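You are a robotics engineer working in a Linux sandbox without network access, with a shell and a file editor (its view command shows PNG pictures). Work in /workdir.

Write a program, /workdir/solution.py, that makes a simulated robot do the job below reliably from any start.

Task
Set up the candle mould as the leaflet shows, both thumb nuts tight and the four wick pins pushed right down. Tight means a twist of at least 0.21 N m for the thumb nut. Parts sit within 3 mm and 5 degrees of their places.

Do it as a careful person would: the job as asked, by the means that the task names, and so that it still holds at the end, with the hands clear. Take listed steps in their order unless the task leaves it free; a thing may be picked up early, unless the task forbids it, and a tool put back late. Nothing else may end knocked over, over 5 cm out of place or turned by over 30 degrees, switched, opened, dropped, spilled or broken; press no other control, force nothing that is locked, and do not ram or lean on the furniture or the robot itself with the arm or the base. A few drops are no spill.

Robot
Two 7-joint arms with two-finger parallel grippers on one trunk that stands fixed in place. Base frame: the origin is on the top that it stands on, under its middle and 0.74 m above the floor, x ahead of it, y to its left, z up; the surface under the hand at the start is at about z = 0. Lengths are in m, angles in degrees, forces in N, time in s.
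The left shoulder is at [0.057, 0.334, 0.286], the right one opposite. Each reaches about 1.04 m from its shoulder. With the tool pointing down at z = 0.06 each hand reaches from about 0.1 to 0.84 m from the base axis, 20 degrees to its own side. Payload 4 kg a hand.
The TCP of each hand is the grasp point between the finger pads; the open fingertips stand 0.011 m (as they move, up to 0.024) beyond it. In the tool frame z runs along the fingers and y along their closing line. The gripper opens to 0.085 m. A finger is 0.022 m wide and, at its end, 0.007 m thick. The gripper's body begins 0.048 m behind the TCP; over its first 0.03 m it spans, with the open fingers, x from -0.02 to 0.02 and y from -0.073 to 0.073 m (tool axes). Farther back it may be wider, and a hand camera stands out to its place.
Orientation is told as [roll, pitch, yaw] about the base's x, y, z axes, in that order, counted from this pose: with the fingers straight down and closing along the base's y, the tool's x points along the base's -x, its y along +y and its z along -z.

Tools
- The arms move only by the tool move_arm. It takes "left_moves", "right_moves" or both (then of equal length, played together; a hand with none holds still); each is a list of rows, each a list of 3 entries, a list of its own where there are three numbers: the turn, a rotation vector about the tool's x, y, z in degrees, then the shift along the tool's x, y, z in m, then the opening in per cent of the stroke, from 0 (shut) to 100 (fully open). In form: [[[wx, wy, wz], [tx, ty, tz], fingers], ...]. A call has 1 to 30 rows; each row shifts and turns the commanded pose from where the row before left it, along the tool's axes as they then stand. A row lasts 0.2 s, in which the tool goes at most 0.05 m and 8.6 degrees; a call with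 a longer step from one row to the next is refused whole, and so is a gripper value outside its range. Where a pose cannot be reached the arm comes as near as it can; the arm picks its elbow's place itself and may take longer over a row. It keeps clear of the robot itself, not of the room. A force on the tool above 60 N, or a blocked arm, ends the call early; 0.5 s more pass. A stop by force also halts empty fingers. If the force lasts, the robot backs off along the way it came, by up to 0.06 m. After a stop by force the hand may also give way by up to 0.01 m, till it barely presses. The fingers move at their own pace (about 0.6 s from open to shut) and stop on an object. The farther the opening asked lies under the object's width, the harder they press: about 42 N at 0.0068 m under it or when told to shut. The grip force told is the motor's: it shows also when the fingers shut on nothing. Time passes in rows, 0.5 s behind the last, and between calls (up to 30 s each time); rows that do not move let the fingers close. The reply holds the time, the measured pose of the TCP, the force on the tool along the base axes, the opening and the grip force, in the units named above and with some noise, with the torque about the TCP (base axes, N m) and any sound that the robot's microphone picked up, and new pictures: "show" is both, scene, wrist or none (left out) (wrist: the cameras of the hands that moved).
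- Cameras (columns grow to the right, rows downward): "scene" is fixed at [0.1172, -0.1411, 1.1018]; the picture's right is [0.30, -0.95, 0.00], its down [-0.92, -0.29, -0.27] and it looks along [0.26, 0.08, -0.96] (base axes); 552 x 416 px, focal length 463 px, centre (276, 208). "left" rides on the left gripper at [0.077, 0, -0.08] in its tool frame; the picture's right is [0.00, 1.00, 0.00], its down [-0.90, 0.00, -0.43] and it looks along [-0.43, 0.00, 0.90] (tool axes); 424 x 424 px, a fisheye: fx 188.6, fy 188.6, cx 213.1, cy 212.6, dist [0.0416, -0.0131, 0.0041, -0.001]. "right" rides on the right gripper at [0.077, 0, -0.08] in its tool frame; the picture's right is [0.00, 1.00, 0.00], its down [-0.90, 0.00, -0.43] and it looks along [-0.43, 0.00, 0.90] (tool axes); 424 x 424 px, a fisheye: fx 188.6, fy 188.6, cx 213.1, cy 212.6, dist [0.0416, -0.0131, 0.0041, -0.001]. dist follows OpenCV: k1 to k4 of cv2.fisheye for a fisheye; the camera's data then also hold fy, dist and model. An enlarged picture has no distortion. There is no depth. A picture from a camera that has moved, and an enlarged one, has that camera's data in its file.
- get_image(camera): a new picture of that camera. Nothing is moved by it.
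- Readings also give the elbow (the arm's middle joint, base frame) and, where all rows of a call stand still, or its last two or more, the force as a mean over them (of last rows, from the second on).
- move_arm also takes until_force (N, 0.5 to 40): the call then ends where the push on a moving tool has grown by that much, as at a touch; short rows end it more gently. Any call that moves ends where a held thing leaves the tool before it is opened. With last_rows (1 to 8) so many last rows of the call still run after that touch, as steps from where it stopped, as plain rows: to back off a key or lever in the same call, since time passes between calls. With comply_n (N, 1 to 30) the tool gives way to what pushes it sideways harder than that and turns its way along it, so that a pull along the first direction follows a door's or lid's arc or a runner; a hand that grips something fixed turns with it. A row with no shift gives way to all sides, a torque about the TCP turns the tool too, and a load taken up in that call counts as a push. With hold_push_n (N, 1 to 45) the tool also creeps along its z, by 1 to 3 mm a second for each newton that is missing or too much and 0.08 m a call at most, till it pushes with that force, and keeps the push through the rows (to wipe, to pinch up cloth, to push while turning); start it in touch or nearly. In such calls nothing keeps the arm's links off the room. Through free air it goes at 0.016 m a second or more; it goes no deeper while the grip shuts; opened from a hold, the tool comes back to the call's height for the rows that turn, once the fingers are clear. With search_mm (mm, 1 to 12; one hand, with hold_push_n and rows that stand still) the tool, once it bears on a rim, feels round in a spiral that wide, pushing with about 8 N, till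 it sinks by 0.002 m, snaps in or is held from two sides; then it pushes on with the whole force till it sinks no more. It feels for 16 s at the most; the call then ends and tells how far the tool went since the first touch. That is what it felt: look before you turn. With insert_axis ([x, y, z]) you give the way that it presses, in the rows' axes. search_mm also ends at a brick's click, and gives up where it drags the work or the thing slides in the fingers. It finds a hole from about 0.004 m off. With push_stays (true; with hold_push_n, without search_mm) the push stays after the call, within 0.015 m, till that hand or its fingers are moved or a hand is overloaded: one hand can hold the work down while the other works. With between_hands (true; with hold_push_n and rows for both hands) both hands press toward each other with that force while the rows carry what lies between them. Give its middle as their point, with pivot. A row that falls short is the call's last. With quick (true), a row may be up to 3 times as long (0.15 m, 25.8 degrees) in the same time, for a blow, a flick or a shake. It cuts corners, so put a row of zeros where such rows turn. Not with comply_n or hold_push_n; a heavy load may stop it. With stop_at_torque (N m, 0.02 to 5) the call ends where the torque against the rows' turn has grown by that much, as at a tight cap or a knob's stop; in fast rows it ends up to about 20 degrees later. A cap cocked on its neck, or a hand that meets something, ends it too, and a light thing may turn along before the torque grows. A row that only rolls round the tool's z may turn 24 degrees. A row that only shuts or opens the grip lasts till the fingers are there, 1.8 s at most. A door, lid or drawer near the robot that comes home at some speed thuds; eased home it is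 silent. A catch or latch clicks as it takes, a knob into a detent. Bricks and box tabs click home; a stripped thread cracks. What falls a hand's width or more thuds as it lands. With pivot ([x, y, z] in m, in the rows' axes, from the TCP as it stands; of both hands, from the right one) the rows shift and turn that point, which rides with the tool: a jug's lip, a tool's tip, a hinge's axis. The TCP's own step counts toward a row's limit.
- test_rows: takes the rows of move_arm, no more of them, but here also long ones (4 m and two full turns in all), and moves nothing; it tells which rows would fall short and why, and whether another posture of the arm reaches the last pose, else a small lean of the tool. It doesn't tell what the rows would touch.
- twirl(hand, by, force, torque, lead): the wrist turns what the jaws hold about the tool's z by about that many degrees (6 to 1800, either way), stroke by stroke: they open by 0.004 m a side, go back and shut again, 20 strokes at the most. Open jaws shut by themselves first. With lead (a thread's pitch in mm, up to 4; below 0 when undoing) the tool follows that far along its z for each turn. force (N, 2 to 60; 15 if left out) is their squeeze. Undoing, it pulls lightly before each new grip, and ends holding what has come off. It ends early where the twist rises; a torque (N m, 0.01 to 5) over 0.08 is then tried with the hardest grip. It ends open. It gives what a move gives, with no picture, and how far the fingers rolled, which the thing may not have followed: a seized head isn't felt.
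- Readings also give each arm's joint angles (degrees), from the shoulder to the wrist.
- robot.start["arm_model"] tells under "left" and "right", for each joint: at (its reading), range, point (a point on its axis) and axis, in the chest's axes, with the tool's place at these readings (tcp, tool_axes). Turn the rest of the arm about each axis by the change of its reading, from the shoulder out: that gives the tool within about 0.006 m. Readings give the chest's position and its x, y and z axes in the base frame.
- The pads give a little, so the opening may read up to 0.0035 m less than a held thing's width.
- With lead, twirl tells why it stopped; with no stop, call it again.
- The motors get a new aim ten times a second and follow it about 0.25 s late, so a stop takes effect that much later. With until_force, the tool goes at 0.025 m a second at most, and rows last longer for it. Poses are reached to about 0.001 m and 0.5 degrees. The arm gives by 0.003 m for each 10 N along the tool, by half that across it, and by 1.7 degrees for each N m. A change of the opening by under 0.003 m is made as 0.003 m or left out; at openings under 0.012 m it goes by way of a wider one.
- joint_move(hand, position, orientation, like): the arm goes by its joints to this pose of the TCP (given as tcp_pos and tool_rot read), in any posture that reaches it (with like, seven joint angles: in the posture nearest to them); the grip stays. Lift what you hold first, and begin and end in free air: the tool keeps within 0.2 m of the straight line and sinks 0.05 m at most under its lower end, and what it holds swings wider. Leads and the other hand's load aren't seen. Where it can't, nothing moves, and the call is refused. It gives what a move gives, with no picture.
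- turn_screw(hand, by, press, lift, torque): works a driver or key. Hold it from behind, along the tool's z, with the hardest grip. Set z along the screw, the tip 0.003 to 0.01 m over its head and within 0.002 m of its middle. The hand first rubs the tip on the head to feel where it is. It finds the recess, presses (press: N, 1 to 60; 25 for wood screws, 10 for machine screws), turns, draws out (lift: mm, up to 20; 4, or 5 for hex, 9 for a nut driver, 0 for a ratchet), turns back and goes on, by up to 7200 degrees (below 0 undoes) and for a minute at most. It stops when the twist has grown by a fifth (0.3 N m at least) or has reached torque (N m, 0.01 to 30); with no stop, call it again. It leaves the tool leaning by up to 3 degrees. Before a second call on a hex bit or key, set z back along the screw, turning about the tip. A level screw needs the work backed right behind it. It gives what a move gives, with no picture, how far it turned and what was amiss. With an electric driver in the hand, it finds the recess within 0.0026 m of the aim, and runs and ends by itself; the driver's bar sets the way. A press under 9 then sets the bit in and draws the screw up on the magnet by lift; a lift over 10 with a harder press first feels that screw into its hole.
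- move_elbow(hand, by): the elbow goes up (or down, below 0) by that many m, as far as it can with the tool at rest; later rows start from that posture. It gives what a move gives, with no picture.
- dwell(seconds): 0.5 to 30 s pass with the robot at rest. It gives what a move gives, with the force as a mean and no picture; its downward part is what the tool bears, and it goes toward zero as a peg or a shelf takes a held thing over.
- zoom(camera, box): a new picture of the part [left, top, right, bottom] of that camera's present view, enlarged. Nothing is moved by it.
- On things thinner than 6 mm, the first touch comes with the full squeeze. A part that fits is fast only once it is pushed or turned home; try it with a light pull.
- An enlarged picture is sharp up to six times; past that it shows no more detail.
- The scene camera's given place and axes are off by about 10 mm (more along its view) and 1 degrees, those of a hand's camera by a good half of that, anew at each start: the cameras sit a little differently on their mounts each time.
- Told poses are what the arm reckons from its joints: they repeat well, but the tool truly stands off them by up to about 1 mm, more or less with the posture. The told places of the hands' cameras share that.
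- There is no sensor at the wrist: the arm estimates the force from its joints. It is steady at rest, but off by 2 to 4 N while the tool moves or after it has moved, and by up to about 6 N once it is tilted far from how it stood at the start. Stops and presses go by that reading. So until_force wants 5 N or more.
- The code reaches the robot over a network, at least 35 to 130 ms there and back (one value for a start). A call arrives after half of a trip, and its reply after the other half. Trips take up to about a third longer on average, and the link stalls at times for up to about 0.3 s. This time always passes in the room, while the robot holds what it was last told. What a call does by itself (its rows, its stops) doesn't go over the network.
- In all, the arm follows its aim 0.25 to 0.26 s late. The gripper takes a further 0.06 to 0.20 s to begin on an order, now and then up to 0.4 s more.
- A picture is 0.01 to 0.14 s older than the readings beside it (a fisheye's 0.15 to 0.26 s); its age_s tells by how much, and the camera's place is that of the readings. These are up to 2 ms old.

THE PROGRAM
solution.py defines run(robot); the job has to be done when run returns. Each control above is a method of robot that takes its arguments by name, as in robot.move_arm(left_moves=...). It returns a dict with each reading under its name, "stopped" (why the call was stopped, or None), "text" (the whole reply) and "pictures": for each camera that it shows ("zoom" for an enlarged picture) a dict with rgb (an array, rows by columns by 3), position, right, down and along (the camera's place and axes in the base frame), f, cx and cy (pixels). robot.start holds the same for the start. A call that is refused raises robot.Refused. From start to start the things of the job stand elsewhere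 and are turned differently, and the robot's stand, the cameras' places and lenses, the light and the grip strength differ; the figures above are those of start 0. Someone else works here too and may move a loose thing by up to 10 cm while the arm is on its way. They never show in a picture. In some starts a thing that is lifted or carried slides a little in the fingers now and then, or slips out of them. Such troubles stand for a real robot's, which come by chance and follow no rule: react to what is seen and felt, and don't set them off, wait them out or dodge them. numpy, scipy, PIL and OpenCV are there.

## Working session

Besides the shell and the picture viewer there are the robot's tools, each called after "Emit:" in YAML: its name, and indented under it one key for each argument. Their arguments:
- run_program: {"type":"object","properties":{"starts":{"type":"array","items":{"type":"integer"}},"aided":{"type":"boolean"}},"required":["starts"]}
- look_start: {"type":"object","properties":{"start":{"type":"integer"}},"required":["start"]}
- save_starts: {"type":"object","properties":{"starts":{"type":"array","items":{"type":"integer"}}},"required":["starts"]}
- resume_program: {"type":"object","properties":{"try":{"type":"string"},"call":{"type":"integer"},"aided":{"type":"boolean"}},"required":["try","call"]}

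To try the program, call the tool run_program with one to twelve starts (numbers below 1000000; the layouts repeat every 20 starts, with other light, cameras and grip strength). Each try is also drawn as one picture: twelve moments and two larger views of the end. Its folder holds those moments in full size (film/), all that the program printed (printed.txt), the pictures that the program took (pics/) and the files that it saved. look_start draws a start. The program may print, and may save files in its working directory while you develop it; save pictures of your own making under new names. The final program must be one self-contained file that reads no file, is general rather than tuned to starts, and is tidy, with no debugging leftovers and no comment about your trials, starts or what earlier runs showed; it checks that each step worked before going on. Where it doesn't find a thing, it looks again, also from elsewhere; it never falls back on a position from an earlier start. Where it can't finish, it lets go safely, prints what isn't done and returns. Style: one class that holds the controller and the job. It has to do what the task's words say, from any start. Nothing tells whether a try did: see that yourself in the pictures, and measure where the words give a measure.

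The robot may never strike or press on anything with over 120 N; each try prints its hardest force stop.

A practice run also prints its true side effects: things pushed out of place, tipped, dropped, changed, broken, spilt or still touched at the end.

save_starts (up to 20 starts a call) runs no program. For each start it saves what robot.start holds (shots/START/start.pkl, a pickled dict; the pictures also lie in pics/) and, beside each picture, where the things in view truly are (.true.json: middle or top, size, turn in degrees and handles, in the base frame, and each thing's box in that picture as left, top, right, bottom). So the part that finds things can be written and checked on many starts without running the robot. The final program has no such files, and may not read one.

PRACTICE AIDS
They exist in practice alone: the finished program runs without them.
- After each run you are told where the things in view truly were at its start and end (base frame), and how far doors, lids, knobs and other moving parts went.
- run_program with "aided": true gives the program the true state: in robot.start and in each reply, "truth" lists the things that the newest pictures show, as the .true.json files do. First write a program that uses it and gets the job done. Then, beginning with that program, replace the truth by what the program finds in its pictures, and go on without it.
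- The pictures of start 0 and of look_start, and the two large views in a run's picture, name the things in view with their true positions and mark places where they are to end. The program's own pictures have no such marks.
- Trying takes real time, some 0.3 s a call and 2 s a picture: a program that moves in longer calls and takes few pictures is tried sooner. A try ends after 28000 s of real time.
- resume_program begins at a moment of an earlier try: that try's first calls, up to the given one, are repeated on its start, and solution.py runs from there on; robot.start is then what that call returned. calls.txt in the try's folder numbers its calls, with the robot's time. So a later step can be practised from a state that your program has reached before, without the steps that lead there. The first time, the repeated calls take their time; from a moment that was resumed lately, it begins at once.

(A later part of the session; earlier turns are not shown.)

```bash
MouldSetter.call=_logged
class _Spy:
    def __init__(s,r): s._r=r
    def __getattr__(s,k):
        f=getattr(s._r,k)
        if k not in('zoom','get_image'): return f
        def g(**kw):
            r=f(**kw); _count[0]+=1; _note(r)
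            for p in r['pictures'].values(): _truth['pic']=p
            return r
        return g
_view=MouldSetter.view
def _v(self,*a,**k):
    v=_view(self,*a,**k); v.n=_count[0]; v.pic=_truth['pic']; return v
MouldSetter.view=_v
_chart=MouldSetter.chart; _mc=make_chart; _raw=[]
def make_chart(whole,tiles,limbs):
    _raw.append(([dict(pic=v.pic,pose=v.pose,tool=v.tool,boxes=v.boxes,dist=v.dist) for v in [whole]+tiles],limbs))
    if SAVE: pickle.dump(_raw[-1],open(f'chart{_count[0]:04d}.pkl','wb'))
    _raw.clear(); return _mc(whole,tiles,limbs)
_measure=measure; _quiet=[0]
def measure(views,parts,pivot,sigmas,spans=None,screens=()):
    r=_measure(views,parts,pivot,sigmas,spans,screens)
    if not _quiet[0]:
        log(f"    fit {sys._getframe(1).f_code.co_name} #{views[0].n} {P(inv(pivot)@r.pose)} m{r.match:.2f} n{r.count}")
        if SAVE:
            ims=[]
            for v in views:
                s=sight(v,[(f,r.pose@p) for f,p in parts],r.pose,screens)
                im=((v.rgb[:,:,::-1]/255.)**.7*255).astype(np.uint8).copy()
                if len(s.points):
                    uv,n,_=edge_pixels(s,np.eye(4)); off,w=find_edges(v,uv,n,2.)
                    for u,o,ww in zip(uv,off,w): cv2.circle(im,tuple(int(a) for a in u*16),8,(0,255,0) if ww>0 and abs(o)<1.3 else (0,0,255),-1,cv2.LINE_AA,4)
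                ims.append(im)
            cv2.imwrite(f'f{views[0].n:04d}.jpg',np.hstack(ims))
            pickle.dump(([dict(pic=v.pic,pose=v.pose,tool=v.tool,boxes=v.boxes,dist=v.dist) for v in views],[([k for k in SHAPES if SHAPES[k] is f][0],p) for f,p in parts],pivot,r.pose),open(f'f{views[0].n:04d}.pkl','wb')) if r.match<.7 else 0
    return r
def _wrap(name,show=None,quiet=False):
    f=getattr(MouldSetter,name)
    def g(self,*a,**k):
        t=time.time(); _quiet[0]+=quiet
        try: r=f(self,*a,**k)
        except Exception as e: log(f'!! {name}: {type(e).__name__} {e}'); raise
        finally: _quiet[0]-=quiet
        if show: log(f'  {name} {time.time()-t:.0f}s',show(self,r,*a))
        return r
    setattr(MouldSetter,name,g)
def _state(s): pickle.dump(dict(bench=s.bench,leaflet=s.leaflet,wall=s.wall,base=s.base,clutter=s.clutter.astype(np.float16),loose=s.loose,built=s.built,ruled_out=s.ruled_out,arms=[(a.fix,a.parked,a.opening,a.held) for a in s.arms]),open(f'state{_count[0]:04d}.pkl','wb'))
def _plan(p): return p and f"{p.arm.name} cost {p.cost:.1f} pick {p.pick.cost:.1f} put {p.put.cost:.1f} w{p.hold.width} tilt {lean(p.grasp@DOWN):.0f} {p.thing.kind} at {p.thing.pose[:3,3]*1000}"
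_wrap('take_stock',lambda s,r,c:f"{len(c)} charts {r} base {s.base is not None and P(s.base)} "+' '.join(f"{t.kind[:3]}{t.pose[:2,3]*1000}{t.evidence:.2f}" for t in s.loose),True)
_wrap('first_look',lambda s,r:P(s.bench),True)
_wrap('calibrate',lambda s,r,a:f'{r:.2f} {P(a.fix)}')
_wrap('plan',lambda s,r,*a:_plan(r))
_wrap('fetch',lambda s,r,p:r)
_wrap('aim'); _wrap('lower',lambda s,r,a,seat,d:P(inv(s.base@seat)@s.tool(a)@a.held.in_hand))
_wrap('install',lambda s,r,k,x:(_state(s),f'=========== {k} {x} done at call {_count[0]}, t {s.now["time_s"]:.0f}, real {time.time()-_t0:.0f}')[1])
def restore(robot,f):
    s=MouldSetter.__new__(MouldSetter); d=pickle.load(open(f,'rb')); st=pickle.load(open(os.path.dirname(f)+'/start.pkl','rb'))
    class R: start=st
    s.__init__(R); s.robot=_Spy(robot); s.now.update(robot.start)
    for a,x in zip(s.arms,d.pop('arms')): a.fix,a.parked,a.opening,a.held=x
    s.__dict__.update(d); s.clutter=s.clutter.astype(np.float32); _count[0]=int(f[-8:-4]); return s
def run(robot):
    pickle.dump({k:v for k,v in robot.start.items()},open('start.pkl','wb'))
    s=MouldSetter(_Spy(robot))
    try: s.work()
    except Exception: log(traceback.format_exc()); print(traceback.format_exc()[-400:])
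    print('built',len(s.built))
E
cat > build.sh <<'E'
#!/bin/sh
cat src/*.py "$@" > solution.py && python -c "import ast;ast.parse(open('solution.py').read())"
E
cat > dev/t14.py <<'E'
import os,pickle,glob,time,sys
exec(''.join(open('src/'+f).read() for f in sorted(os.listdir('src'))))
np.set_printoptions(precision=2,suppress=True)
NAMES={'silicone plug':'plug','mould tube':'tube','wick pin':'pin','pouring plate':'plate','pin guide bar':'bar','spacer':'spacer','mould base':'base','thumb nut':'nut'}
RUNS=sorted(glob.glob('runs/011*'))+['runs/010_start13','runs/010_start7']
for r in RUNS[int(sys.argv[1])::2]:
    C,st=pickle.load(open('/tmp/chart_'+r[-2:]+'.pkl','rb'))
    class R: start=st
    s=MouldSetter(R); known,s.leaflet,s.wall=pickle.load(open('/tmp/found_'+r[-2:]+'.pkl','rb'))
    T=[Bag(kind=NAMES[t['name']],pose=shift(t['centre'][0],t['centre'][1],t['foot_top_z'][0])@spin(t['yaw'])) for t in st['truth'] if t['name'] in NAMES]
    known=[t for t in known if t.kind not in('pin','plug','tube') ]+[t for t in T if t.kind in('pin','plug','tube') or t.kind=='plate' and r[-2:]=='29']
    s.base=known[0].pose; s.loose=known[1:]; s.bench=frame(s.wall[:3,:3],[t for t in known if t.kind=='bar'][0].pose[:3,3]*(1,1,0))
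    s.clutter=clutter_heights(C,[body_points(f,p) for f,p in s.scene()]+s.stand()+[body_points(LEAFLET,s.leaflet)])
    for pin in [t for t in known if t.kind=='pin']:
        rack = norm(MAP_POINTS[..., :2] - pin.pose[:2, 3], axis=2) < 0.05; s.clutter[rack] = np.minimum(s.clutter[rack], 0.07)
    out=r[-2:]; t0=time.time(); J={a.name:s.posture(a,s.home(a)) for a in s.arms}; s.joints=lambda a:J[a.name]
    for kind,S in SEATS.items():
        out+=' | '+kind[:3]
        for x in S.places:
            seat=shift(x*MM,0,S.height*MM); things=[t for t in s.loose if t.kind==kind]
            p=s.plan(things,s.base@seat,True); tag=''
            if p is None: p,spot=s.plan_by_table(things,s.base@seat); tag='T'
            if p is None: p=s.plan(things,s.base@seat,True,False); tag='C'
            if p is None: out+=f' NONE{things[0].pose[:2,3]}'; th=things[0]
            else: out+=f" {tag}{p.arm.name[0]}{p.cost:.0f}"+(f"/{lean(p.grasp@DOWN):.0f}" if lean(p.grasp@DOWN)>1 else ''); th=p.thing; J[p.arm.name]=p.put.joints
            s.loose=[t for t in s.loose if t is not th]; s.built.append((kind,seat))
    print(out,f'{time.time()-t0:.0f}s',flush=True)
E
export OMP_NUM_THREADS=1; (python dev/t14.py 0 > /tmp/o0 & python dev/t14.py 1 > /tmp/o1; wait); cat /tmp/o0 /tmp/o1
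```

```text
20 | plu r6 l1 r1 Tr3/15 | tub r0 l0 l0 l0 | pla l1 | spa l15/15 Cr15/15 | bar l5 | nut l3 l3 | pin r12 r12 r13 r13 51s
24 | plu r5 l1 l0 r6 | tub r0 l1 l4/15 Tl22/45 | pla r2 | spa r15 r34/45 | bar l14/10 | nut l5 Tl4/15 | pin r13 r13 r13 r13 17s
34 | plu r5 l1 r2 r7 | tub l0 l1 l0 l5/15 | pla l1 | spa l16/15 Cr13 | bar r5 | nut l5 l3 | pin NONE[ 0.44 -0.29] NONE[ 0.44 -0.33] NONE[ 0.44 -0.37] r13 51s
36 | plu r5 r0 Tl4/15 NONE[0.63 0.28] | tub l0 l0 r0 r5/15 | pla l4 | spa l12/30 Cr13 | bar r0 | nut l3 Tl4/15 | pin r12 r12 r13 r13 58s
38 | plu r13 l1 l2 Tr4/15 | tub l1 l1 r4/15 l12/30 | pla l4 | spa r14 l17/15 | bar l0 | nut l5 l5 | pin NONE[ 0.44 -0.14] NONE[ 0.44 -0.18] r13 r13 29s
13 | plu r5 l1 l1 Tr8/15 | tub l1 l1 l1 l4/15 | pla l1 | spa l12 r13 | bar NONE[0.47 0.05] | nut r4 r17 | pin r12 r12 NONE[ 0.44 -0.27] NONE[ 0.44 -0.31] 35s
21 | plu l6 r1 l1 l13 | tub r0 l0 l0 l0 | pla Cl3 | spa r15/15 l19/30 | bar NONE[ 0.47 -0.05] | nut l3 r4 | pin r13 r12 r13 r13 26s
29 | plu l6 l1 l1 Tr7/15 | tub l1 l1 l1 l1 | pla l4/10 | spa r12 l24/45 | bar l1 | nut r3 Tl7/15 | pin l13 l12 l12 l13 26s
35 | plu l5 l1 l1 Tr7/30 | tub l0 l1 l1 l1 | pla l5 | spa r12 r16/15 | bar l0 | nut l3 l3 | pin r12 r12 r12 r13 16s
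37 | plu r6 r1 l3 Tr3/15 | tub l1 l1 l2 Cl12/30 | pla l3 | spa r13 l22/30 | bar r12 | nut l3 l3 | pin r12 r12 r13 r13 31s
39 | plu r5 l0 l0 l6 | tub l0 r0 l2 l2 | pla r2 | spa r12 Cl16/15 | bar l16 | nut r3 r6 | pin r12 r12 NONE[ 0.64 -0.3 ] NONE[ 0.67 -0.33] 55s
t7 | plu l6 l0 r1 Tl6/15 | tub r0 l0 l1 l1 | pla Cr1 | spa r21/15 l21/30 | bar l5 | nut Tl3/15 Tl8/30 | pin r12 r12 r13 r13 26s
```

```bash
cd /workdir && ls && wc -l src/*.py dev/*.py && cat build.sh
```

```text
build.sh
dev
pics
runs
shots
solution.py
src
start0
t_truth.py
v
   389 src/a_vision.py
    37 src/b1_map.py
   213 src/b2_survey.py
   320 src/c_control.py
   382 src/d_job.py
    35 dev/ba.py
    74 dev/ctl0.py
    91 dev/d_explore.py
    36 dev/ex1.py
    22 dev/ex2.py
    46 dev/ex3.py
    65 dev/lib0.py
    13 dev/mont.py
    50 dev/off.py
     7 dev/sv.py
    20 dev/t1.py
    15 dev/t10.py
     7 dev/t11.py
    12 dev/t12.py
    10 dev/t13.py
    27 dev/t14.py
    51 dev/t2.py
    29 dev/t3.py
    25 dev/t4.py
    11 dev/t5.py
    11 dev/t6.py
    10 dev/t7.py
    10 dev/t7b.py
    11 dev/t8.py
    14 dev/t9.py
    96 dev/tail.py
   150 dev/vis.py
  2289 total
#!/bin/sh
cat src/*.py "$@" > solution.py && python -c "import ast;ast.parse(open('solution.py').read())"
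```

```bash
cd /workdir && cat src/a_vision.py
```

```text
"""Sets up the candle mould: plugs, tubes, plate, spacers, bar, thumb nuts, wick pins.

Parts are found in the hand cameras' pictures and measured by fitting their edges.
Every move is planned against a height map of the table. Poses are 4 x 4 matrices
in metres; the shapes of the parts and of the hand are given in millimetres.
"""
from functools import lru_cache
from types import SimpleNamespace as Bag

import cv2
import numpy as np
from numpy.linalg import inv, norm
from scipy.spatial import cKDTree
from scipy.spatial.transform import Rotation

MM = 0.001
DEG = np.pi / 180
UNITS = np.repeat([MM, DEG], 3)


# ---------------------------------------------------------------- geometry

def turn(vector):
    return Rotation.from_rotvec(vector).as_matrix()


def twist(rotation):
    return Rotation.from_matrix(rotation[:3, :3]).as_rotvec()


def frame(rotation=np.eye(3), place=(0, 0, 0)):
    pose = np.eye(4)
    pose[:3, :3], pose[:3, 3] = rotation, place
    return pose


def shift(x=0.0, y=0.0, z=0.0):
    return frame(place=(x, y, z))


def spin(yaw=0.0, tilt=0.0, roll=0.0):
    return frame(Rotation.from_euler('xyz', [roll, tilt, yaw], degrees=True).as_matrix())


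def apply(pose, points):
    return np.asarray(points) @ pose[:3, :3].T + pose[:3, 3]


def unit(vectors):
    return vectors / (norm(vectors, axis=-1, keepdims=True) + 1e-12)


def lean(pose):
    """Angle between the pose's z axis and the vertical, in degrees."""
    return np.arccos(np.clip(pose[2, 2], -1, 1)) / DEG


def apart(one, other):
    """Level distance between two poses."""
    return norm(one[:2, 3] - other[:2, 3])


def at_height(pose, z):
    return shift(z=z - pose[2, 3]) @ pose


DOWN = frame(np.diag([-1.0, 1.0, -1.0]))


# ------------------------------------------------------------------ shapes

def segment(start, end):
    """Points along a straight edge, each with the edge's direction."""
    start, end = np.array(start, float), np.array(end, float)
    count = max(2, int(norm(end - start) / 1.5))
    points = start + np.outer((np.arange(count) + 0.5) / count, end - start)
    return np.hstack([points, np.tile(unit(end - start), (count, 1))])


def circle(x, z, radius):
    angle = np.linspace(0, 2 * np.pi, int(20 + 4 * radius), endpoint=False)
    cos, sin = np.cos(angle), np.sin(angle)
    return np.column_stack([x + radius * cos, radius * sin, z + 0 * cos, -sin, cos, 0 * cos])


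def shape(box=None, lathe=None, holes=(), lines=()):
    """A box or a turned body (rows of height and radius) with turned holes along x."""
    form = Bag(lathe=None, holes=[(x, np.array(rows, float)) for x, rows in holes])
    edges = [segment(*line) for line in lines]
    edges += [circle(x, z, r) for x, rows in holes for z, r in rows]
    if lathe:
        form.lathe = np.array(lathe, float)
        edges += [circle(0, z, r) for z, r in lathe]
        box = (2 * form.lathe[:, 1].max(),) * 2 + (lathe[-1][0],)
    elif box:
        ring = [(x * box[0] / 2, y * box[1] / 2) for x, y in ((-1, -1), (1, -1), (1, 1), (-1, 1))]
        for here, before in zip(ring, ring[-1:] + ring):
            edges += [segment(here + (z,), before + (z,)) for z in (0, box[2])]
            edges.append(segment(here + (0,), here + (box[2],)))
    form.size = np.array(box or (0, 0, 0), float)
    form.bounds = form.size * [[-0.5, -0.5, 0], [0.5, 0.5, 1]]
    form.edges, form.reach = edges, norm(np.vstack(edges)[:, :3], axis=1).max()
    return form


def corners(form, pose):
    box = np.stack(np.meshgrid(*form.bounds.T), -1).reshape(-1, 3)
    return apply(pose, box * MM)


def solid(form, points):
    """Tells which points, all within the shape's bounds, lie in its material."""
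    x, y, z = np.moveaxis(points, -1, 0)
    full = (z > 0.05) & (z < form.size[2] - 0.05)
    if form.lathe is not None:
        full &= np.hypot(x, y) < np.interp(z, *form.lathe.T) - 0.1
    for middle, rows in form.holes:
        full &= (np.hypot(x - middle, y) > np.interp(z, *rows.T) + 0.1) | (z < rows[0, 0])
    return full


def pierce(bounds, pose, points, eye):
    """Where the rays from the points to the eye enter and leave each box."""
    back = inv(pose)
    start = apply(back, points) / MM
    ray = apply(back, eye) / MM - start
    reach, ray = norm(ray, axis=1), unit(ray) + 1e-9
    steps = (bounds[..., None, :] - start) / ray
    near = np.maximum(steps.min(-3).max(-1), 0.4)
    far = np.minimum(steps.max(-3).min(-1), reach)
    return start, ray, near, far


def hides(form, pose, points, eye):
    start, ray, near, far = pierce(form.bounds, pose, points, eye)
    hit = far > near
    steps = near[hit, None] + np.outer((far - near)[hit], np.linspace(0, 1, 32) ** 1.5)
    hit[hit] = solid(form, start[hit, None] + ray[hit, None] * steps[..., None]).any(1)
    return hit


def silhouette(form, eye):
    """The side lines of a turned body as seen from the eye (in the shape's frame)."""
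    lines = []
    rows = [] if form.lathe is None else form.lathe
    for (z0, radius), (z1, next_radius) in zip(rows, rows[1:]):
        if radius == next_radius and norm(eye[:2]) > 1.05 * radius:
            for side in (-1, 1):
                angle = np.arctan2(eye[1], eye[0]) + side * np.arccos(radius / norm(eye[:2]))
                x, y = radius * np.cos(angle), radius * np.sin(angle)
                lines.append(segment((x, y, z0), (x, y, z1)))
    return lines


CELLS = (-90, -30, 30, 90)
RODS = (-137.5, 137.5)
SHAPES = {
    'base': shape((320, 85, 20), holes=[(x, [(12, 20.5), (18, 20.5), (20, 22.4)]) for x in CELLS]),
    'rod': shape(lathe=[(0, 4), (145.3, 4), (146.5, 2.9)]),
    'plug': shape(lathe=[(0, 20), (14, 20), (14.01, 16.5), (20, 16.5), (26, 14.1)],
                  holes=[(0, [(13, 1.8), (26, 12.1)])]),
    'tube': shape(lathe=[(0, 20), (90, 20)], holes=[(0, [(0, 17), (89.2, 17)])]),
    'plate': shape((305, 54, 13), holes=[(x, [(7.7, 15.8), (13, 20.9)]) for x in CELLS]
                   + [(x, [(11, 4.4), (13, 6.35)]) for x in RODS]),
    'spacer': shape(lathe=[(0, 10), (20, 10)], holes=[(0, [(19, 4.5), (20, 5.5)])]),
    'bar': shape((305, 20, 10), holes=[(x, [(6.5, 1.9), (10, 5.25)]) for x in CELLS]
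                 + [(x, [(8, 4.5), (10, 6.5)]) for x in RODS]),
    'nut': shape(lathe=[(0, 8), (4, 8), (4.01, 15), (16, 15)], holes=[(0, [(4, 4.2), (16, 4.2)])]),
    'pin': shape(lathe=[(0, 1.5), (136, 1.5), (136.01, 6.9), (154.5, 6.9)]),
}


# ---------------------------------------------------------------- the hand

CAMERA = frame(np.array([[0, -0.9022, -0.4312], [1, 0, 0], [0, -0.4312, 0.9022]]), (0.077, 0, -0.08))


def fingertip(width):
    """How far the fingertips stand beyond the TCP at this opening (mm)."""
    return np.sqrt(57.5 ** 2 - (width / 2 - 5.6) ** 2) - 33


def finger_pads(width):
    """The edges of the finger pads that the hand's own camera sees."""
    end = fingertip(width) + 0.4
    root = end - 37.4
    lines = []
    for side in (-1, 1):
        face, seam, back = (side * (width / 2 + depth) for depth in (0.05, 1.6, 6.68))
        lines += [((11, y, root + 1), (11, y, end - 6)) for y in (face, seam, back)]
        lines += [((-11, face, root + 1), (-11, face, end - 6)), ((11, seam, root), (11, back, root)),
                  ((10, face, root), (-10, face, root)), ((5, face, end), (-5, face, end))]
    return shape(lines=lines)


def finger_boxes(width):
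    """Boxes round the fingers, their links and the front of the gripper's body."""
    end, half = fingertip(width), width / 2
    rows = [(11, half, half + 7, end - 38, end), (11.5, half + 7, half + 13, end - 38, end - 6)]
    levels = np.linspace(end - 38, -66, 5)
    outer = np.linspace(half + 32, 62 + width / 7, 5)
    inner = np.linspace(half, 0, 5)
    rows += [(19.5, inner[k + 1], outer[k + 1], levels[k + 1], levels[k]) for k in range(4)]
    rows += [(19.5, 0, outer[-1], -95, -66), (20, 0, 38, -80, -48)]
    return np.array([[[-x, min(side * a, side * b), z0], [x, max(side * a, side * b), z1]]
                     for x, a, b, z0, z1 in rows for side in (-1, 1)])


@lru_cache(maxsize=32)
def hand_points(width):
    """Points on the hand's outside, in metres in the tool frame."""
    others = [[[-55, -19, -120], [-30, 19, -79]], [[30, -20, -125], [99, 20, -79]],
              [[-45, -46, -165], [80, 46, -138]]]
    points = []
    for low, high in list(finger_boxes(width)) + others:
        axes = [np.linspace(a, b, int((b - a) / 5) + 2) for a, b in zip(low, high)]
        grid = np.stack(np.meshgrid(*axes), -1).reshape(-1, 3)
        points.append(grid[((grid == low) | (grid == high)).any(1)])
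    for z in np.arange(-80, -360, -8):
        radius = np.interp(-z, [80, 100, 165, 170, 280, 300], [30, 38, 38, 46, 46, 52])
        points += [circle(0, z, r)[::4, :3] for r in (radius, radius - 6)]
    return np.vstack(points) * MM


# ------------------------------------------------------------------ vision

def make_view(picture, fix):
    """A picture with its corrected camera pose and its colour gradients."""
    axes = np.column_stack([picture['right'], picture['down'], picture['along']])
    left, _, right = np.linalg.svd(axes)
    told = frame(left @ right, picture['position'])
    smooth = cv2.GaussianBlur(picture['rgb'].astype(np.float32), (0, 0), 1.0)
    gx = cv2.Sobel(smooth, cv2.CV_32F, 1, 0, scale=1 / 8)
    gy = cv2.Sobel(smooth, cv2.CV_32F, 0, 1, scale=1 / 8)
    noise = max(0.25, float(np.median(np.sqrt((gx ** 2 + gy ** 2).sum(2)))))
    return Bag(told=told, pose=told @ fix, f=picture['f'], dist=None, rgb=smooth, gx=gx, gy=gy,
               centre=np.array([picture['cx'], picture['cy']]) - 0.5, noise=noise)


def project(view, points):
    ray = (points - view.pose[:3, 3]) @ view.pose[:3, :3]
    if view.dist is None:
        return view.centre + view.f * ray[..., :2] / np.maximum(ray[..., 2:], 1e-4)
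    angle = np.arctan2(norm(ray[..., :2], axis=-1), ray[..., 2])
    radius = view.f * angle * np.polyval([*view.dist[::-1], 1], angle ** 2)
    return view.centre + unit(ray[..., :2]) * radius[..., None]


def sample(image, pixels):
    flat = pixels.reshape(-1, 2).astype(np.float32)
    table = np.pad(flat, ((0, 512 - len(flat) % 512), (0, 0))).reshape(-1, 512, 2)
    values = cv2.remap(image, table, None, cv2.INTER_LINEAR).reshape((-1,) + image.shape[2:])
    return values[:len(flat)].reshape(pixels.shape[:-1] + image.shape[2:])


def in_sight(view, points, screens=()):
    """Tells which points lie in the picture and are hidden by neither hand nor screens."""
    eye, pixels = view.pose[:3, 3], project(view, points)
    seen = ((pixels > 3) & (pixels < np.array(view.rgb.shape[1::-1]) - 4)).all(1)
    if view.boxes is not None:
        _, _, near, far = pierce(view.boxes, view.tool, points[seen], eye)
        seen[seen] = (far < near).all(0)
    for form, pose in screens:
        seen[seen] = ~hides(form, pose, points[seen], eye)
    return seen


def sight(view, parts, pivot, screens=()):
    """The edge points that the parts should show in the view; a fit moves them about pivot."""
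    eye, rows = view.pose[:3, 3], []
    for form, pose in parts:
        for edge in form.edges + silhouette(form, apply(inv(pose), eye) / MM):
            rows.append(np.column_stack([apply(pose, edge[:, :3] * MM), edge[:, 3:] @ pose[:3, :3].T,
                                         np.full(len(edge), len(rows))]))
    rows = np.vstack(rows)
    cells = np.column_stack([project(view, rows[:, :3]) // 4, rows[:, 6]])
    rows = rows[np.unique(cells, axis=0, return_index=True)[1]]
    rows = rows[abs((unit(eye - rows[:, :3]) * rows[:, 3:6]).sum(1)) < 0.98]
    rows = rows[in_sight(view, rows[:, :3], [*parts, *screens])]
    back = inv(pivot)
    found = Bag(view=view, pivot=pivot, points=apply(back, rows[:, :3]), along=rows[:, 3:6] @ back[:3, :3].T)
    if len(rows) > 8:
        pixels, normal, _ = edge_pixels(found, np.eye(4))
        near = cKDTree(pixels).query(pixels, 8)[1]
        gap = abs(((pixels[near] - pixels[:, None]) * normal[:, None]).sum(2))
        parallel = abs((normal[near] * normal[:, None]).sum(2)) > 0.9
        close = norm(pixels[near] - pixels[:, None], axis=2) < 8
        clear = ~(close & parallel & (gap < 3) & (rows[near, 6] != rows[:, None, 6])).any(1)
        found.points, found.along = found.points[clear], found.along[clear]
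    return found


def edge_pixels(seen, change):
    """Pixels, edge normals and the pixels' derivatives by a further shift and turn."""
    pose = seen.pivot @ change
    points = apply(pose, seen.points)
    pixels = project(seen.view, points)
    by_shift = np.stack([(project(seen.view, points + 1e-5 * axis) - pixels) / 1e-5
                         for axis in pose[:3, :3].T], -1)
    along = unit(np.einsum('nij,nj->ni', by_shift, seen.along))
    slope = np.concatenate([by_shift, np.cross(seen.points[:, None], by_shift)], -1)
    return pixels, along[:, ::-1] * [-1, 1], slope


def find_edges(view, pixels, normal, reach):
    """Offset along each normal to the likeliest edge within reach, and its weight."""
    half = int(np.ceil(reach)) + 1
    steps = np.arange(-half, half + 1.0)
    along = normal[:, ::-1] * [1, -1]
    probes = (pixels[:, None, None] + steps[:, None, None] * normal[:, None, None]
              + np.array([[-1.5], [0], [1.5]]) * along[:, None, None])
    gx, gy = sample(view.gx, probes).mean(2), sample(view.gy, probes).mean(2)
    across, lengthwise = (norm(gx * way[:, None, :1] + gy * way[:, None, 1:], axis=2)
                          for way in (normal, along))
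    before, here, after = across[:, :-2], across[:, 1:-1], across[:, 2:]
    peak = (here >= before) & (here > after) & (here > 1.6 * view.noise) & (here > 2 * lengthwise[:, 1:-1])
    best = (peak * np.sqrt(here) * np.exp(-2 * (steps[1:-1] / half) ** 2)).argmax(1)
    before, here, after, peak = (a[np.arange(len(best)), best] for a in (before, here, after, peak))
    fine = np.clip(0.5 * (before - after) / (before - 2 * here + after - 1e-9), -0.5, 0.5)
    return steps[1:-1][best] + fine, peak * here ** 2 / (here ** 2 + (3 * view.noise) ** 2)


def edge_field(view, blur):
    """The picture's edge directions as double-angle vectors of length 0 to 1."""
    xx, yy, xy = ((a * b).sum(2) for a, b in ((view.gx, view.gx), (view.gy, view.gy), (view.gx, view.gy)))
    energy = xx + yy + (3 * view.noise) ** 2
    return cv2.GaussianBlur(np.dstack([(xx - yy) / energy, 2 * xy / energy]), (0, 0), blur)


def search(sights, spans, steps):
    """Tries a grid of shifts and turns; returns the one whose edges agree best."""
    axes = [np.arange(-round(span / step), round(span / step) + 1) * step for span, step in zip(spans, steps)]
    grid = np.stack(np.meshgrid(*axes), -1).reshape(-1, 6).astype(np.float32)
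    score = -1e-3 * norm(grid / steps, axis=1)
    for seen in sights:
        if len(seen.points):
            pixels, normal, slope = (a[::len(a) // 160 + 1] for a in edge_pixels(seen, np.eye(4)))
            blur = max(0.5, 0.5 * np.median(abs(slope[..., :3]).max((1, 2))) * steps[0])
            probes = pixels + (grid @ slope.reshape(-1, 6).T).reshape(len(grid), -1, 2)
            doubled = np.column_stack([normal[:, 0] ** 2 - normal[:, 1] ** 2, 2 * normal.prod(1)])
            score += sample(edge_field(seen.view, blur), probes).reshape(len(grid), -1) @ doubled.ravel()
    best = grid[score.argmax()]
    return frame(turn(best[3:]), best[:3])


def fit(sights, sigmas, offset=np.eye(4), reaches=(1.5, 1.0, 0.6, 0.4)):
    """Robust fit of the edges. The pivot already lies by offset from where it was expected."""
    sights = [seen for seen in sights if len(seen.points)]
    change, prior = np.eye(4), np.asarray(sigmas, float) ** -2
    if not sights:
        return Bag(change=change, match=0.0, count=0)
    for reach in reaches:
        rows = []
        for seen in sights:
            pixels, normal, slope = edge_pixels(seen, change)
            span = max(2.0, reach * MM * np.median(norm(slope[..., :3], axis=2)))
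            rows.append(np.column_stack([np.einsum('ni,nij->nj', normal, slope),
                                         *find_edges(seen.view, pixels, normal, span),
                                         np.full(len(pixels), span / 4)]))
        rows = np.vstack(rows)
        slope, (gap, weight, scale) = rows[:, :6], rows[:, 6:].T
        moved = np.concatenate([(offset @ change)[:3, 3], twist(offset @ change)])
        step = np.zeros(6)
        for widen in (3, 2, 1, 1, 1, 1):
            trust = weight / (1 + ((gap - slope @ step) / (scale * widen)) ** 2) / 4
            step = np.linalg.solve(slope.T @ (slope * trust[:, None]) + np.diag(prior),
                                   slope.T @ (trust * gap) - prior * moved)
        change = change @ frame(turn(step[3:]), step[:3])
    good = (weight > 0) & (abs(gap - slope @ step) < 2 * scale)
    return Bag(change=change, match=good.mean(), count=int(good.sum()))


def measure(views, parts, pivot, sigmas, spans=None, screens=()):
    """Where the rigid group of parts, given in the pivot's frame, really is.

    sigmas and spans hold three shifts in mm and three turns in degrees along the pivot's axes.
    """
    def sights(pose):
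        return [sight(view, [(form, pose @ place) for form, place in parts], pose, screens) for view in views]

    offset = np.eye(4)
    if spans is not None:
        size = max(max(norm(place[:3, 3]) / MM, form.reach) for form, place in parts)
        step = max(1.0, max(spans[:3]) / 14)
        steps = np.array([step, step, 2 * step] + [step / max(size, 20) / DEG] * 3)
        offset = search(sights(pivot), np.array(spans) * UNITS, steps * UNITS)
    result = fit(sights(pivot @ offset), np.array(sigmas) * UNITS, offset)
    result.pose = pivot @ offset @ result.change
    return result
```

```bash
cd /workdir && cat src/b1_map.py src/b2_survey.py
```

```text
# ------------------------------------------------------------- the workplace

MAP_CORNER, MAP_STEP, MAP_SIZE = np.array([-0.45, -1.0]), 0.002, (750, 1050)


def map_cells(points):
    """Row and column of the height map under each point."""
    cells = np.rint((points[..., :2] - MAP_CORNER) / MAP_STEP).astype(int)
    return np.clip(cells, 0, np.array(MAP_SIZE) - 1)


def raise_map(heights, points, top):
    """Raises the map to top within the points' outline."""
    cells = map_cells(points)
    low, high = cells.min(0), cells.max(0) + 1
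    mask = np.zeros(high - low, np.uint8)
    cv2.fillConvexPoly(mask, cv2.convexHull((cells - low)[:, ::-1].astype(np.int32)), 1)
    patch = heights[low[0]:high[0], low[1]:high[1]]
    np.maximum(patch, mask * np.float32(top), out=patch)


def body_points(form, pose):
    """Points along a shape's edges."""
    return apply(pose, np.vstack(form.edges)[::2, :3] * MM)


def widen(heights, margin):
    """The map with every obstacle grown by margin (mm)."""
    size = 2 * round(margin * MM / MAP_STEP) + 1
    disc = np.hypot(*np.indices((size, size)) - size // 2) <= size // 2 + 0.3
    return cv2.dilate(heights, disc.astype(np.uint8)) * (1 + margin / 200)


def is_clear(heights, points):
    return bool((points[:, 2] > heights[tuple(map_cells(points).T)]).all())


# -------------------------------------------------------------- the survey

# What marks a part from above: a colour, the height at which it shows, the size of the patch that
# has it (length and width, or inner and outer radius) and the height of its foot, all in mm; then
# the patch's full contrast with its border.
LOOKS = {
    'base': Bag(colour='dark', height=20, face=(320, 85), foot=0, full=0.3),
    'plate': Bag(colour='blue', height=20, face=(305, 54), foot=7, full=0.14),
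    'bar': Bag(colour='yellow', height=20, face=(305, 20), foot=12, full=0.14),
    'pin': Bag(colour='dark', height=154, face=(0, 6), foot=6, full=0.45),
    'tube': Bag(colour='dark', height=90, face=(0, 15), foot=0, full=0.9),
    'plug': Bag(colour='red', height=18, face=(0, 19), foot=0, full=0.18),
    'nut': Bag(colour='yellow', height=15, face=(0, 14), foot=0, full=0.14),
    'spacer': Bag(colour='light', height=20, face=(5, 10), foot=0, full=0.4),
}
MAP_POINTS = np.dstack([*(np.indices(MAP_SIZE) * MAP_STEP + MAP_CORNER[:, None, None]), np.zeros(MAP_SIZE)])
BALL = unit(np.delete(np.indices((3, 3, 3)).reshape(3, -1).T - 1.0, 13, axis=0))


def fill_outline(mask, pixels):
    cv2.fillConvexPoly(mask, cv2.convexHull(np.rint(pixels).astype(np.int32)), 1)


def make_chart(whole, tiles, limbs):
    """All that the camera sees from one place past its hand and the limbs, laid out on the map."""
    hidden = np.zeros(whole.rgb.shape[:2], np.uint8)
    for box in whole.boxes:
        fill_outline(hidden, project(whole, corners(Bag(bounds=box), whole.tool)))
    for centre in limbs:
        fill_outline(hidden, project(whole, centre + BALL * 0.05))
    pixels = project(whole, MAP_POINTS)
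    seen = (sample(cv2.dilate(hidden, np.ones((7, 7))), pixels) == 0) \
        & (norm(pixels - whole.centre, axis=2) < 0.98 * whole.centre.min())
    rgb = sample(whole.rgb, pixels)
    near = seen & (norm(MAP_POINTS[..., :2] - whole.pose[:2, 3], axis=2) < 0.4)
    rgb /= np.median(rgb[near], axis=0)
    for tile in sorted(tiles, key=lambda tile: tile.f):
        pixels = project(tile, MAP_POINTS)
        inside = seen & ((pixels > 1) & (pixels < len(tile.rgb) - 2)).all(2)
        if inside.any():
            patch = sample(tile.rgb, pixels[inside])
            rgb[inside] = patch * np.median(rgb[inside] / (patch + 1), axis=0)
    red, green, blue = np.moveaxis(rgb, 2, 0)
    total = red + green + blue + 0.1
    light = np.log(total / 3)
    colours = dict(red=(red - 2 * green + blue) / total, yellow=(green - blue) / total,
                   blue=(blue - red) / total, light=light, dark=-light)
    return Bag(eye=whole.pose[:3, 3], whole=whole, tiles=tiles, seen=seen.astype(np.uint8), colours=colours)


def raised(chart, image, height):
    """A chart's image as it falls on the level plane at this height (m)."""
    scale = 1 - height / chart.eye[2]
    row, column = (chart.eye[:2] - MAP_CORNER) / MAP_STEP * (1 - scale)
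    return cv2.warpAffine(image, np.array([[scale, 0, column], [0, scale, row]]), MAP_SIZE[::-1])


def round_candidates(charts, kind):
    """The places that best show the part's patch of colour, in two charts if possible."""
    look = LOOKS[kind]
    inner, outer = look.face
    x, y = (np.indices((23, 23)) - 11) * MAP_STEP / MM
    radius, sector = np.hypot(x, y), np.arctan2(y, x) // (np.pi / 2) % 4
    masks = [(radius >= inner) & (radius <= outer)] + [radius < inner - 1] * (inner > 0)
    masks += [(radius >= outer + 2) & (radius <= outer + 6) & (sector == k) for k in range(4)]
    scores = []
    for chart in charts:
        image = raised(chart, chart.colours[look.colour].clip(-1, 1), look.height * MM)
        face, *rest = (cv2.filter2D(image, -1, np.float32(mask / mask.sum())) for mask in masks)
        contrast = face - (np.max(rest, axis=0) + np.mean(rest, axis=0)) / 2
        seen = cv2.erode(raised(chart, chart.seen, look.height * MM), np.ones((outer + 7,) * 2))
        scores.append(cv2.dilate(contrast.clip(0) * seen, np.ones((3, 3))))
    second, best = np.sort(scores, axis=0)[-2:]
    score, found = cv2.blur(0.3 * best + 0.7 * second, (3, 3)), []
    while len(found) < 12 and score.max() > look.full / 3:
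        cell = np.unravel_index(score.argmax(), MAP_SIZE)
        found.append(Bag(kind=kind, pose=shift(*MAP_POINTS[cell]), contrast=score[cell]))
        cv2.circle(score, (int(cell[1]), int(cell[0])), outer + 3, 0, -1)
    return found


def long_candidates(charts, kind):
    """The places and turns that best show the part's strip of colour."""
    look, step, side = LOOKS[kind], 4 * MM, 480
    seen = [raised(chart, chart.seen, look.height * MM) for chart in charts]
    images = [raised(chart, chart.colours[look.colour], look.height * MM) for chart in charts]
    count = np.sum(seen, axis=0)
    image = (np.multiply(images, seen).sum(0) / np.maximum(count, 1)).clip(0, 3 * look.full) * (count > 1)
    image = cv2.blur(np.float32(np.dstack([image, count < 2])), (3, 3))
    length, width = (int(size * MM / step) // 2 for size in look.face)
    found = []
    for yaw in range(0, 180, 2):
        grid = shift(x=0.3) @ spin(yaw) @ shift(-side * step / 2, -side * step / 2)
        to_map = np.column_stack([grid[:2, :2] * step, grid[:2, 3] - MAP_CORNER]) / MAP_STEP
        turned, unseen = cv2.split(cv2.warpAffine(image, to_map[::-1], (side, side), borderValue=(0, 1),
                                                  flags=cv2.INTER_LINEAR | cv2.WARP_INVERSE_MAP))
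        flank, end = cv2.blur(turned + unseen, (2 * length + 1, 3)), cv2.blur(turned + unseen, (7, 2 * width + 1))
        border = [np.roll(flank, way * (width + 2), 0) for way in (-1, 1)]
        border += [np.roll(end, way * (length + 4), 1) for way in (-1, 1)]
        score = (cv2.blur(turned, (2 * length + 1, 2 * width + 1))
                 - (np.max(border, axis=0) + np.mean(border, axis=0)) / 2)
        score[cv2.blur(unseen, (2 * length + 1, 2 * width + 1), borderType=cv2.BORDER_REPLICATE) > 0.1] = 0
        y, x = np.unravel_index(score.argmax(), score.shape)
        found.append(Bag(kind=kind, pose=grid @ shift(x * step, y * step), contrast=score[y, x]))
    found.sort(key=lambda thing: -thing.contrast)
    return [thing for k, thing in enumerate(found) if thing.contrast > look.full / 3
            and all(apart(thing.pose, other.pose) > 0.08 for other in found[:k])][:3]


def group(kind):
    """The shapes that make up a thing, in its own frame."""
    rods = [(SHAPES['rod'], shift(x * MM, 0, 0.02)) for x in RODS] * (kind == 'base')
    return [(SHAPES[kind], np.eye(4))] + rods


def bodies(things):
    return [(form, thing.pose @ place) for thing in things for form, place in group(thing.kind)]


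def confirm(charts, thing, parts, screens):
    """Fits a candidate's edges in the nearest charts; sets its pose and the evidence for it."""
    look, long = LOOKS[thing.kind], SHAPES[thing.kind].lathe is None
    thing.pose = at_height(thing.pose, look.foot * MM)
    spots = apply(at_height(thing.pose, look.height * MM), np.outer((0, -0.1, 0.1) if long else (0,), (1, 0, 0)))
    sigmas = {'plate': (8, 8, 6, 8, 2, 5), 'bar': (8, 8, 2, 1, 1, 5),
              'base': (8, 8, 1, 0.2, 0.2, 5)}.get(thing.kind, (5, 5, 0.3, 0.1, 0.1, 0.01))
    fits = []
    for chart in sorted(charts, key=lambda chart: norm(chart.eye - spots[0])):
        tiles = [tile for tile in chart.tiles if in_sight(tile, spots).any()]
        shown = raised(chart, chart.seen, look.height * MM)[tuple(map_cells(spots).T)].any()
        if tiles and shown and len(fits) < 3:
            tiles.sort(key=lambda tile: abs(project(tile, spots) - len(tile.rgb) / 2).max())
            found = thing
            for spans in ((28, 14, 0, 0, 0, 10), (5, 4, 0, 0, 0, 1.5)) if long else ((6, 6, 0, 0, 0, 0),):
                found = measure(tiles[:3 if long else 1], parts, found.pose, sigmas, spans, screens)
            fits.append(found)
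    fits = sorted([found for found in fits if found.count >= 8], key=lambda found: -found.match)[:2]
    fits = [found for found in fits if apart(found.pose, fits[0].pose) < 0.007]
    if fits:
        thing.pose = frame(fits[0].pose[:3, :3], np.mean([found.pose[:3, 3] for found in fits], axis=0))
    thing.match = np.mean([found.match for found in fits]) if fits else 0.0 if long else 0.5
    thing.evidence = min(1, thing.contrast / look.full) + thing.match
    return thing


def overlaps(thing, other):
    """Tells whether the thing's middle lies within the other one's outline."""
    place = apply(inv(other.pose), thing.pose[:3, 3])[:2] / MM
    return bool((abs(place) < SHAPES[other.kind].size[:2] / 2 + 4).all())


def find_things(charts, kind, count, known, ruled_out):
    """Up to count things of this kind, apart from the known ones and the places ruled out."""
    candidates = (long_candidates if SHAPES[kind].lathe is None else round_candidates)(charts, kind)
    candidates = [confirm(charts, thing, group(kind), bodies(known)) for thing in candidates
                  if not any(overlaps(thing, other) for other in known + ruled_out)]
    if kind == 'pin':
        for thing in candidates:
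            thing.evidence -= 0.2 * all(abs(apart(thing.pose, other.pose) - 0.039) > 0.006 for other in candidates)
    found = []
    for thing in sorted(candidates, key=lambda thing: -thing.evidence):
        if thing.evidence > (1.7 if kind == 'nut' else 1.2) and not any(overlaps(thing, other) for other in found):
            found.append(thing)
    return found[:count]


LEAFLET = shape(lines=[((0, -211, 0), (0, 211, 0)), ((145, -211, 268), (145, 211, 268))]
                + [((0, y, 0), (145, y, 268)) for y in (-211, 211)])
WALL = shape(lines=[((0, -900, 0), (0, 700, 0))])


def find_furniture(charts, pins):
    """The lower edges of the leaflet, which stands beside the pin rack, and of the wall behind it."""
    places = np.array([pin.pose[:2, 3] for pin in pins])
    across = np.linalg.svd(places - places.mean(0))[2][1]
    across *= np.sign(across[0])
    leaflet = shift(*places.mean(0)) @ spin(np.arctan2(across[1], across[0]) / DEG) @ shift(0.09, 0.3)
    views = [chart.whole for chart in charts]
    for spans in ((70, 90, 0, 0, 0, 10), (20, 20, 0, 0, 0, 2)):
        leaflet = measure(views, [(LEAFLET, np.eye(4))], leaflet, (30, 30, 0.1, 0.01, 0.01, 3), spans).pose
    wall = leaflet @ shift(x=0.21)
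    for spans in ((60, 0, 0, 0, 0, 8), (14, 0, 0, 0, 0, 1)):
        wall = measure(views, [(WALL, np.eye(4))], wall, (30, 0.1, 0.1, 0.01, 0.01, 3), spans).pose
    return leaflet, wall


def clutter_heights(charts, outlines):
    """Heights of everything that all charts show as not being bare table, but for the outlined bodies."""
    masks = []
    for chart in charts:
        known = np.zeros(MAP_SIZE, np.uint8)
        for points in outlines:
            drop = chart.eye[2] / np.maximum(chart.eye[2] - points[:, 2:], 0.05)
            fill_outline(known, ((chart.eye + (points - chart.eye) * drop)[:, 1::-1] - MAP_CORNER[::-1]) / MAP_STEP)
        open_view = (cv2.dilate(known, np.ones((7, 7))) == 0) & (cv2.erode(chart.seen, np.ones((7, 7))) > 0)
        light = cv2.blur(chart.colours['light'], (3, 3))
        busy = cv2.morphologyEx(light, cv2.MORPH_GRADIENT, np.ones((3, 3))) > 0.14
        for colour in ('red', 'yellow', 'blue'):
            busy |= cv2.blur(chart.colours[colour], (3, 3)) > 0.07
        busy = cv2.morphologyEx(np.uint8(busy & open_view), cv2.MORPH_CLOSE, np.ones((13, 13)))
        busy = cv2.dilate(busy, np.ones((4, 4)))
        masks.append(np.uint8(busy + 64 * (open_view & (busy == 0))))
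    heights, standing = np.zeros(MAP_SIZE, np.float32), None
    for height in np.arange(0.004, 0.29, 0.008):
        votes = np.array([raised(chart, mask, height) for chart, mask in zip(charts, masks)])
        if standing is None:
            ground = np.uint8((votes.max(0) == 1) & (votes.sum(0) > 1))
            standing = cv2.morphologyEx(ground, cv2.MORPH_OPEN, np.ones((7, 7))) > 0
        standing &= cv2.dilate(np.uint8(votes.max(0) == 1), np.ones((5, 5))) > 0
        heights[standing] = height + 0.004
    return heights
```

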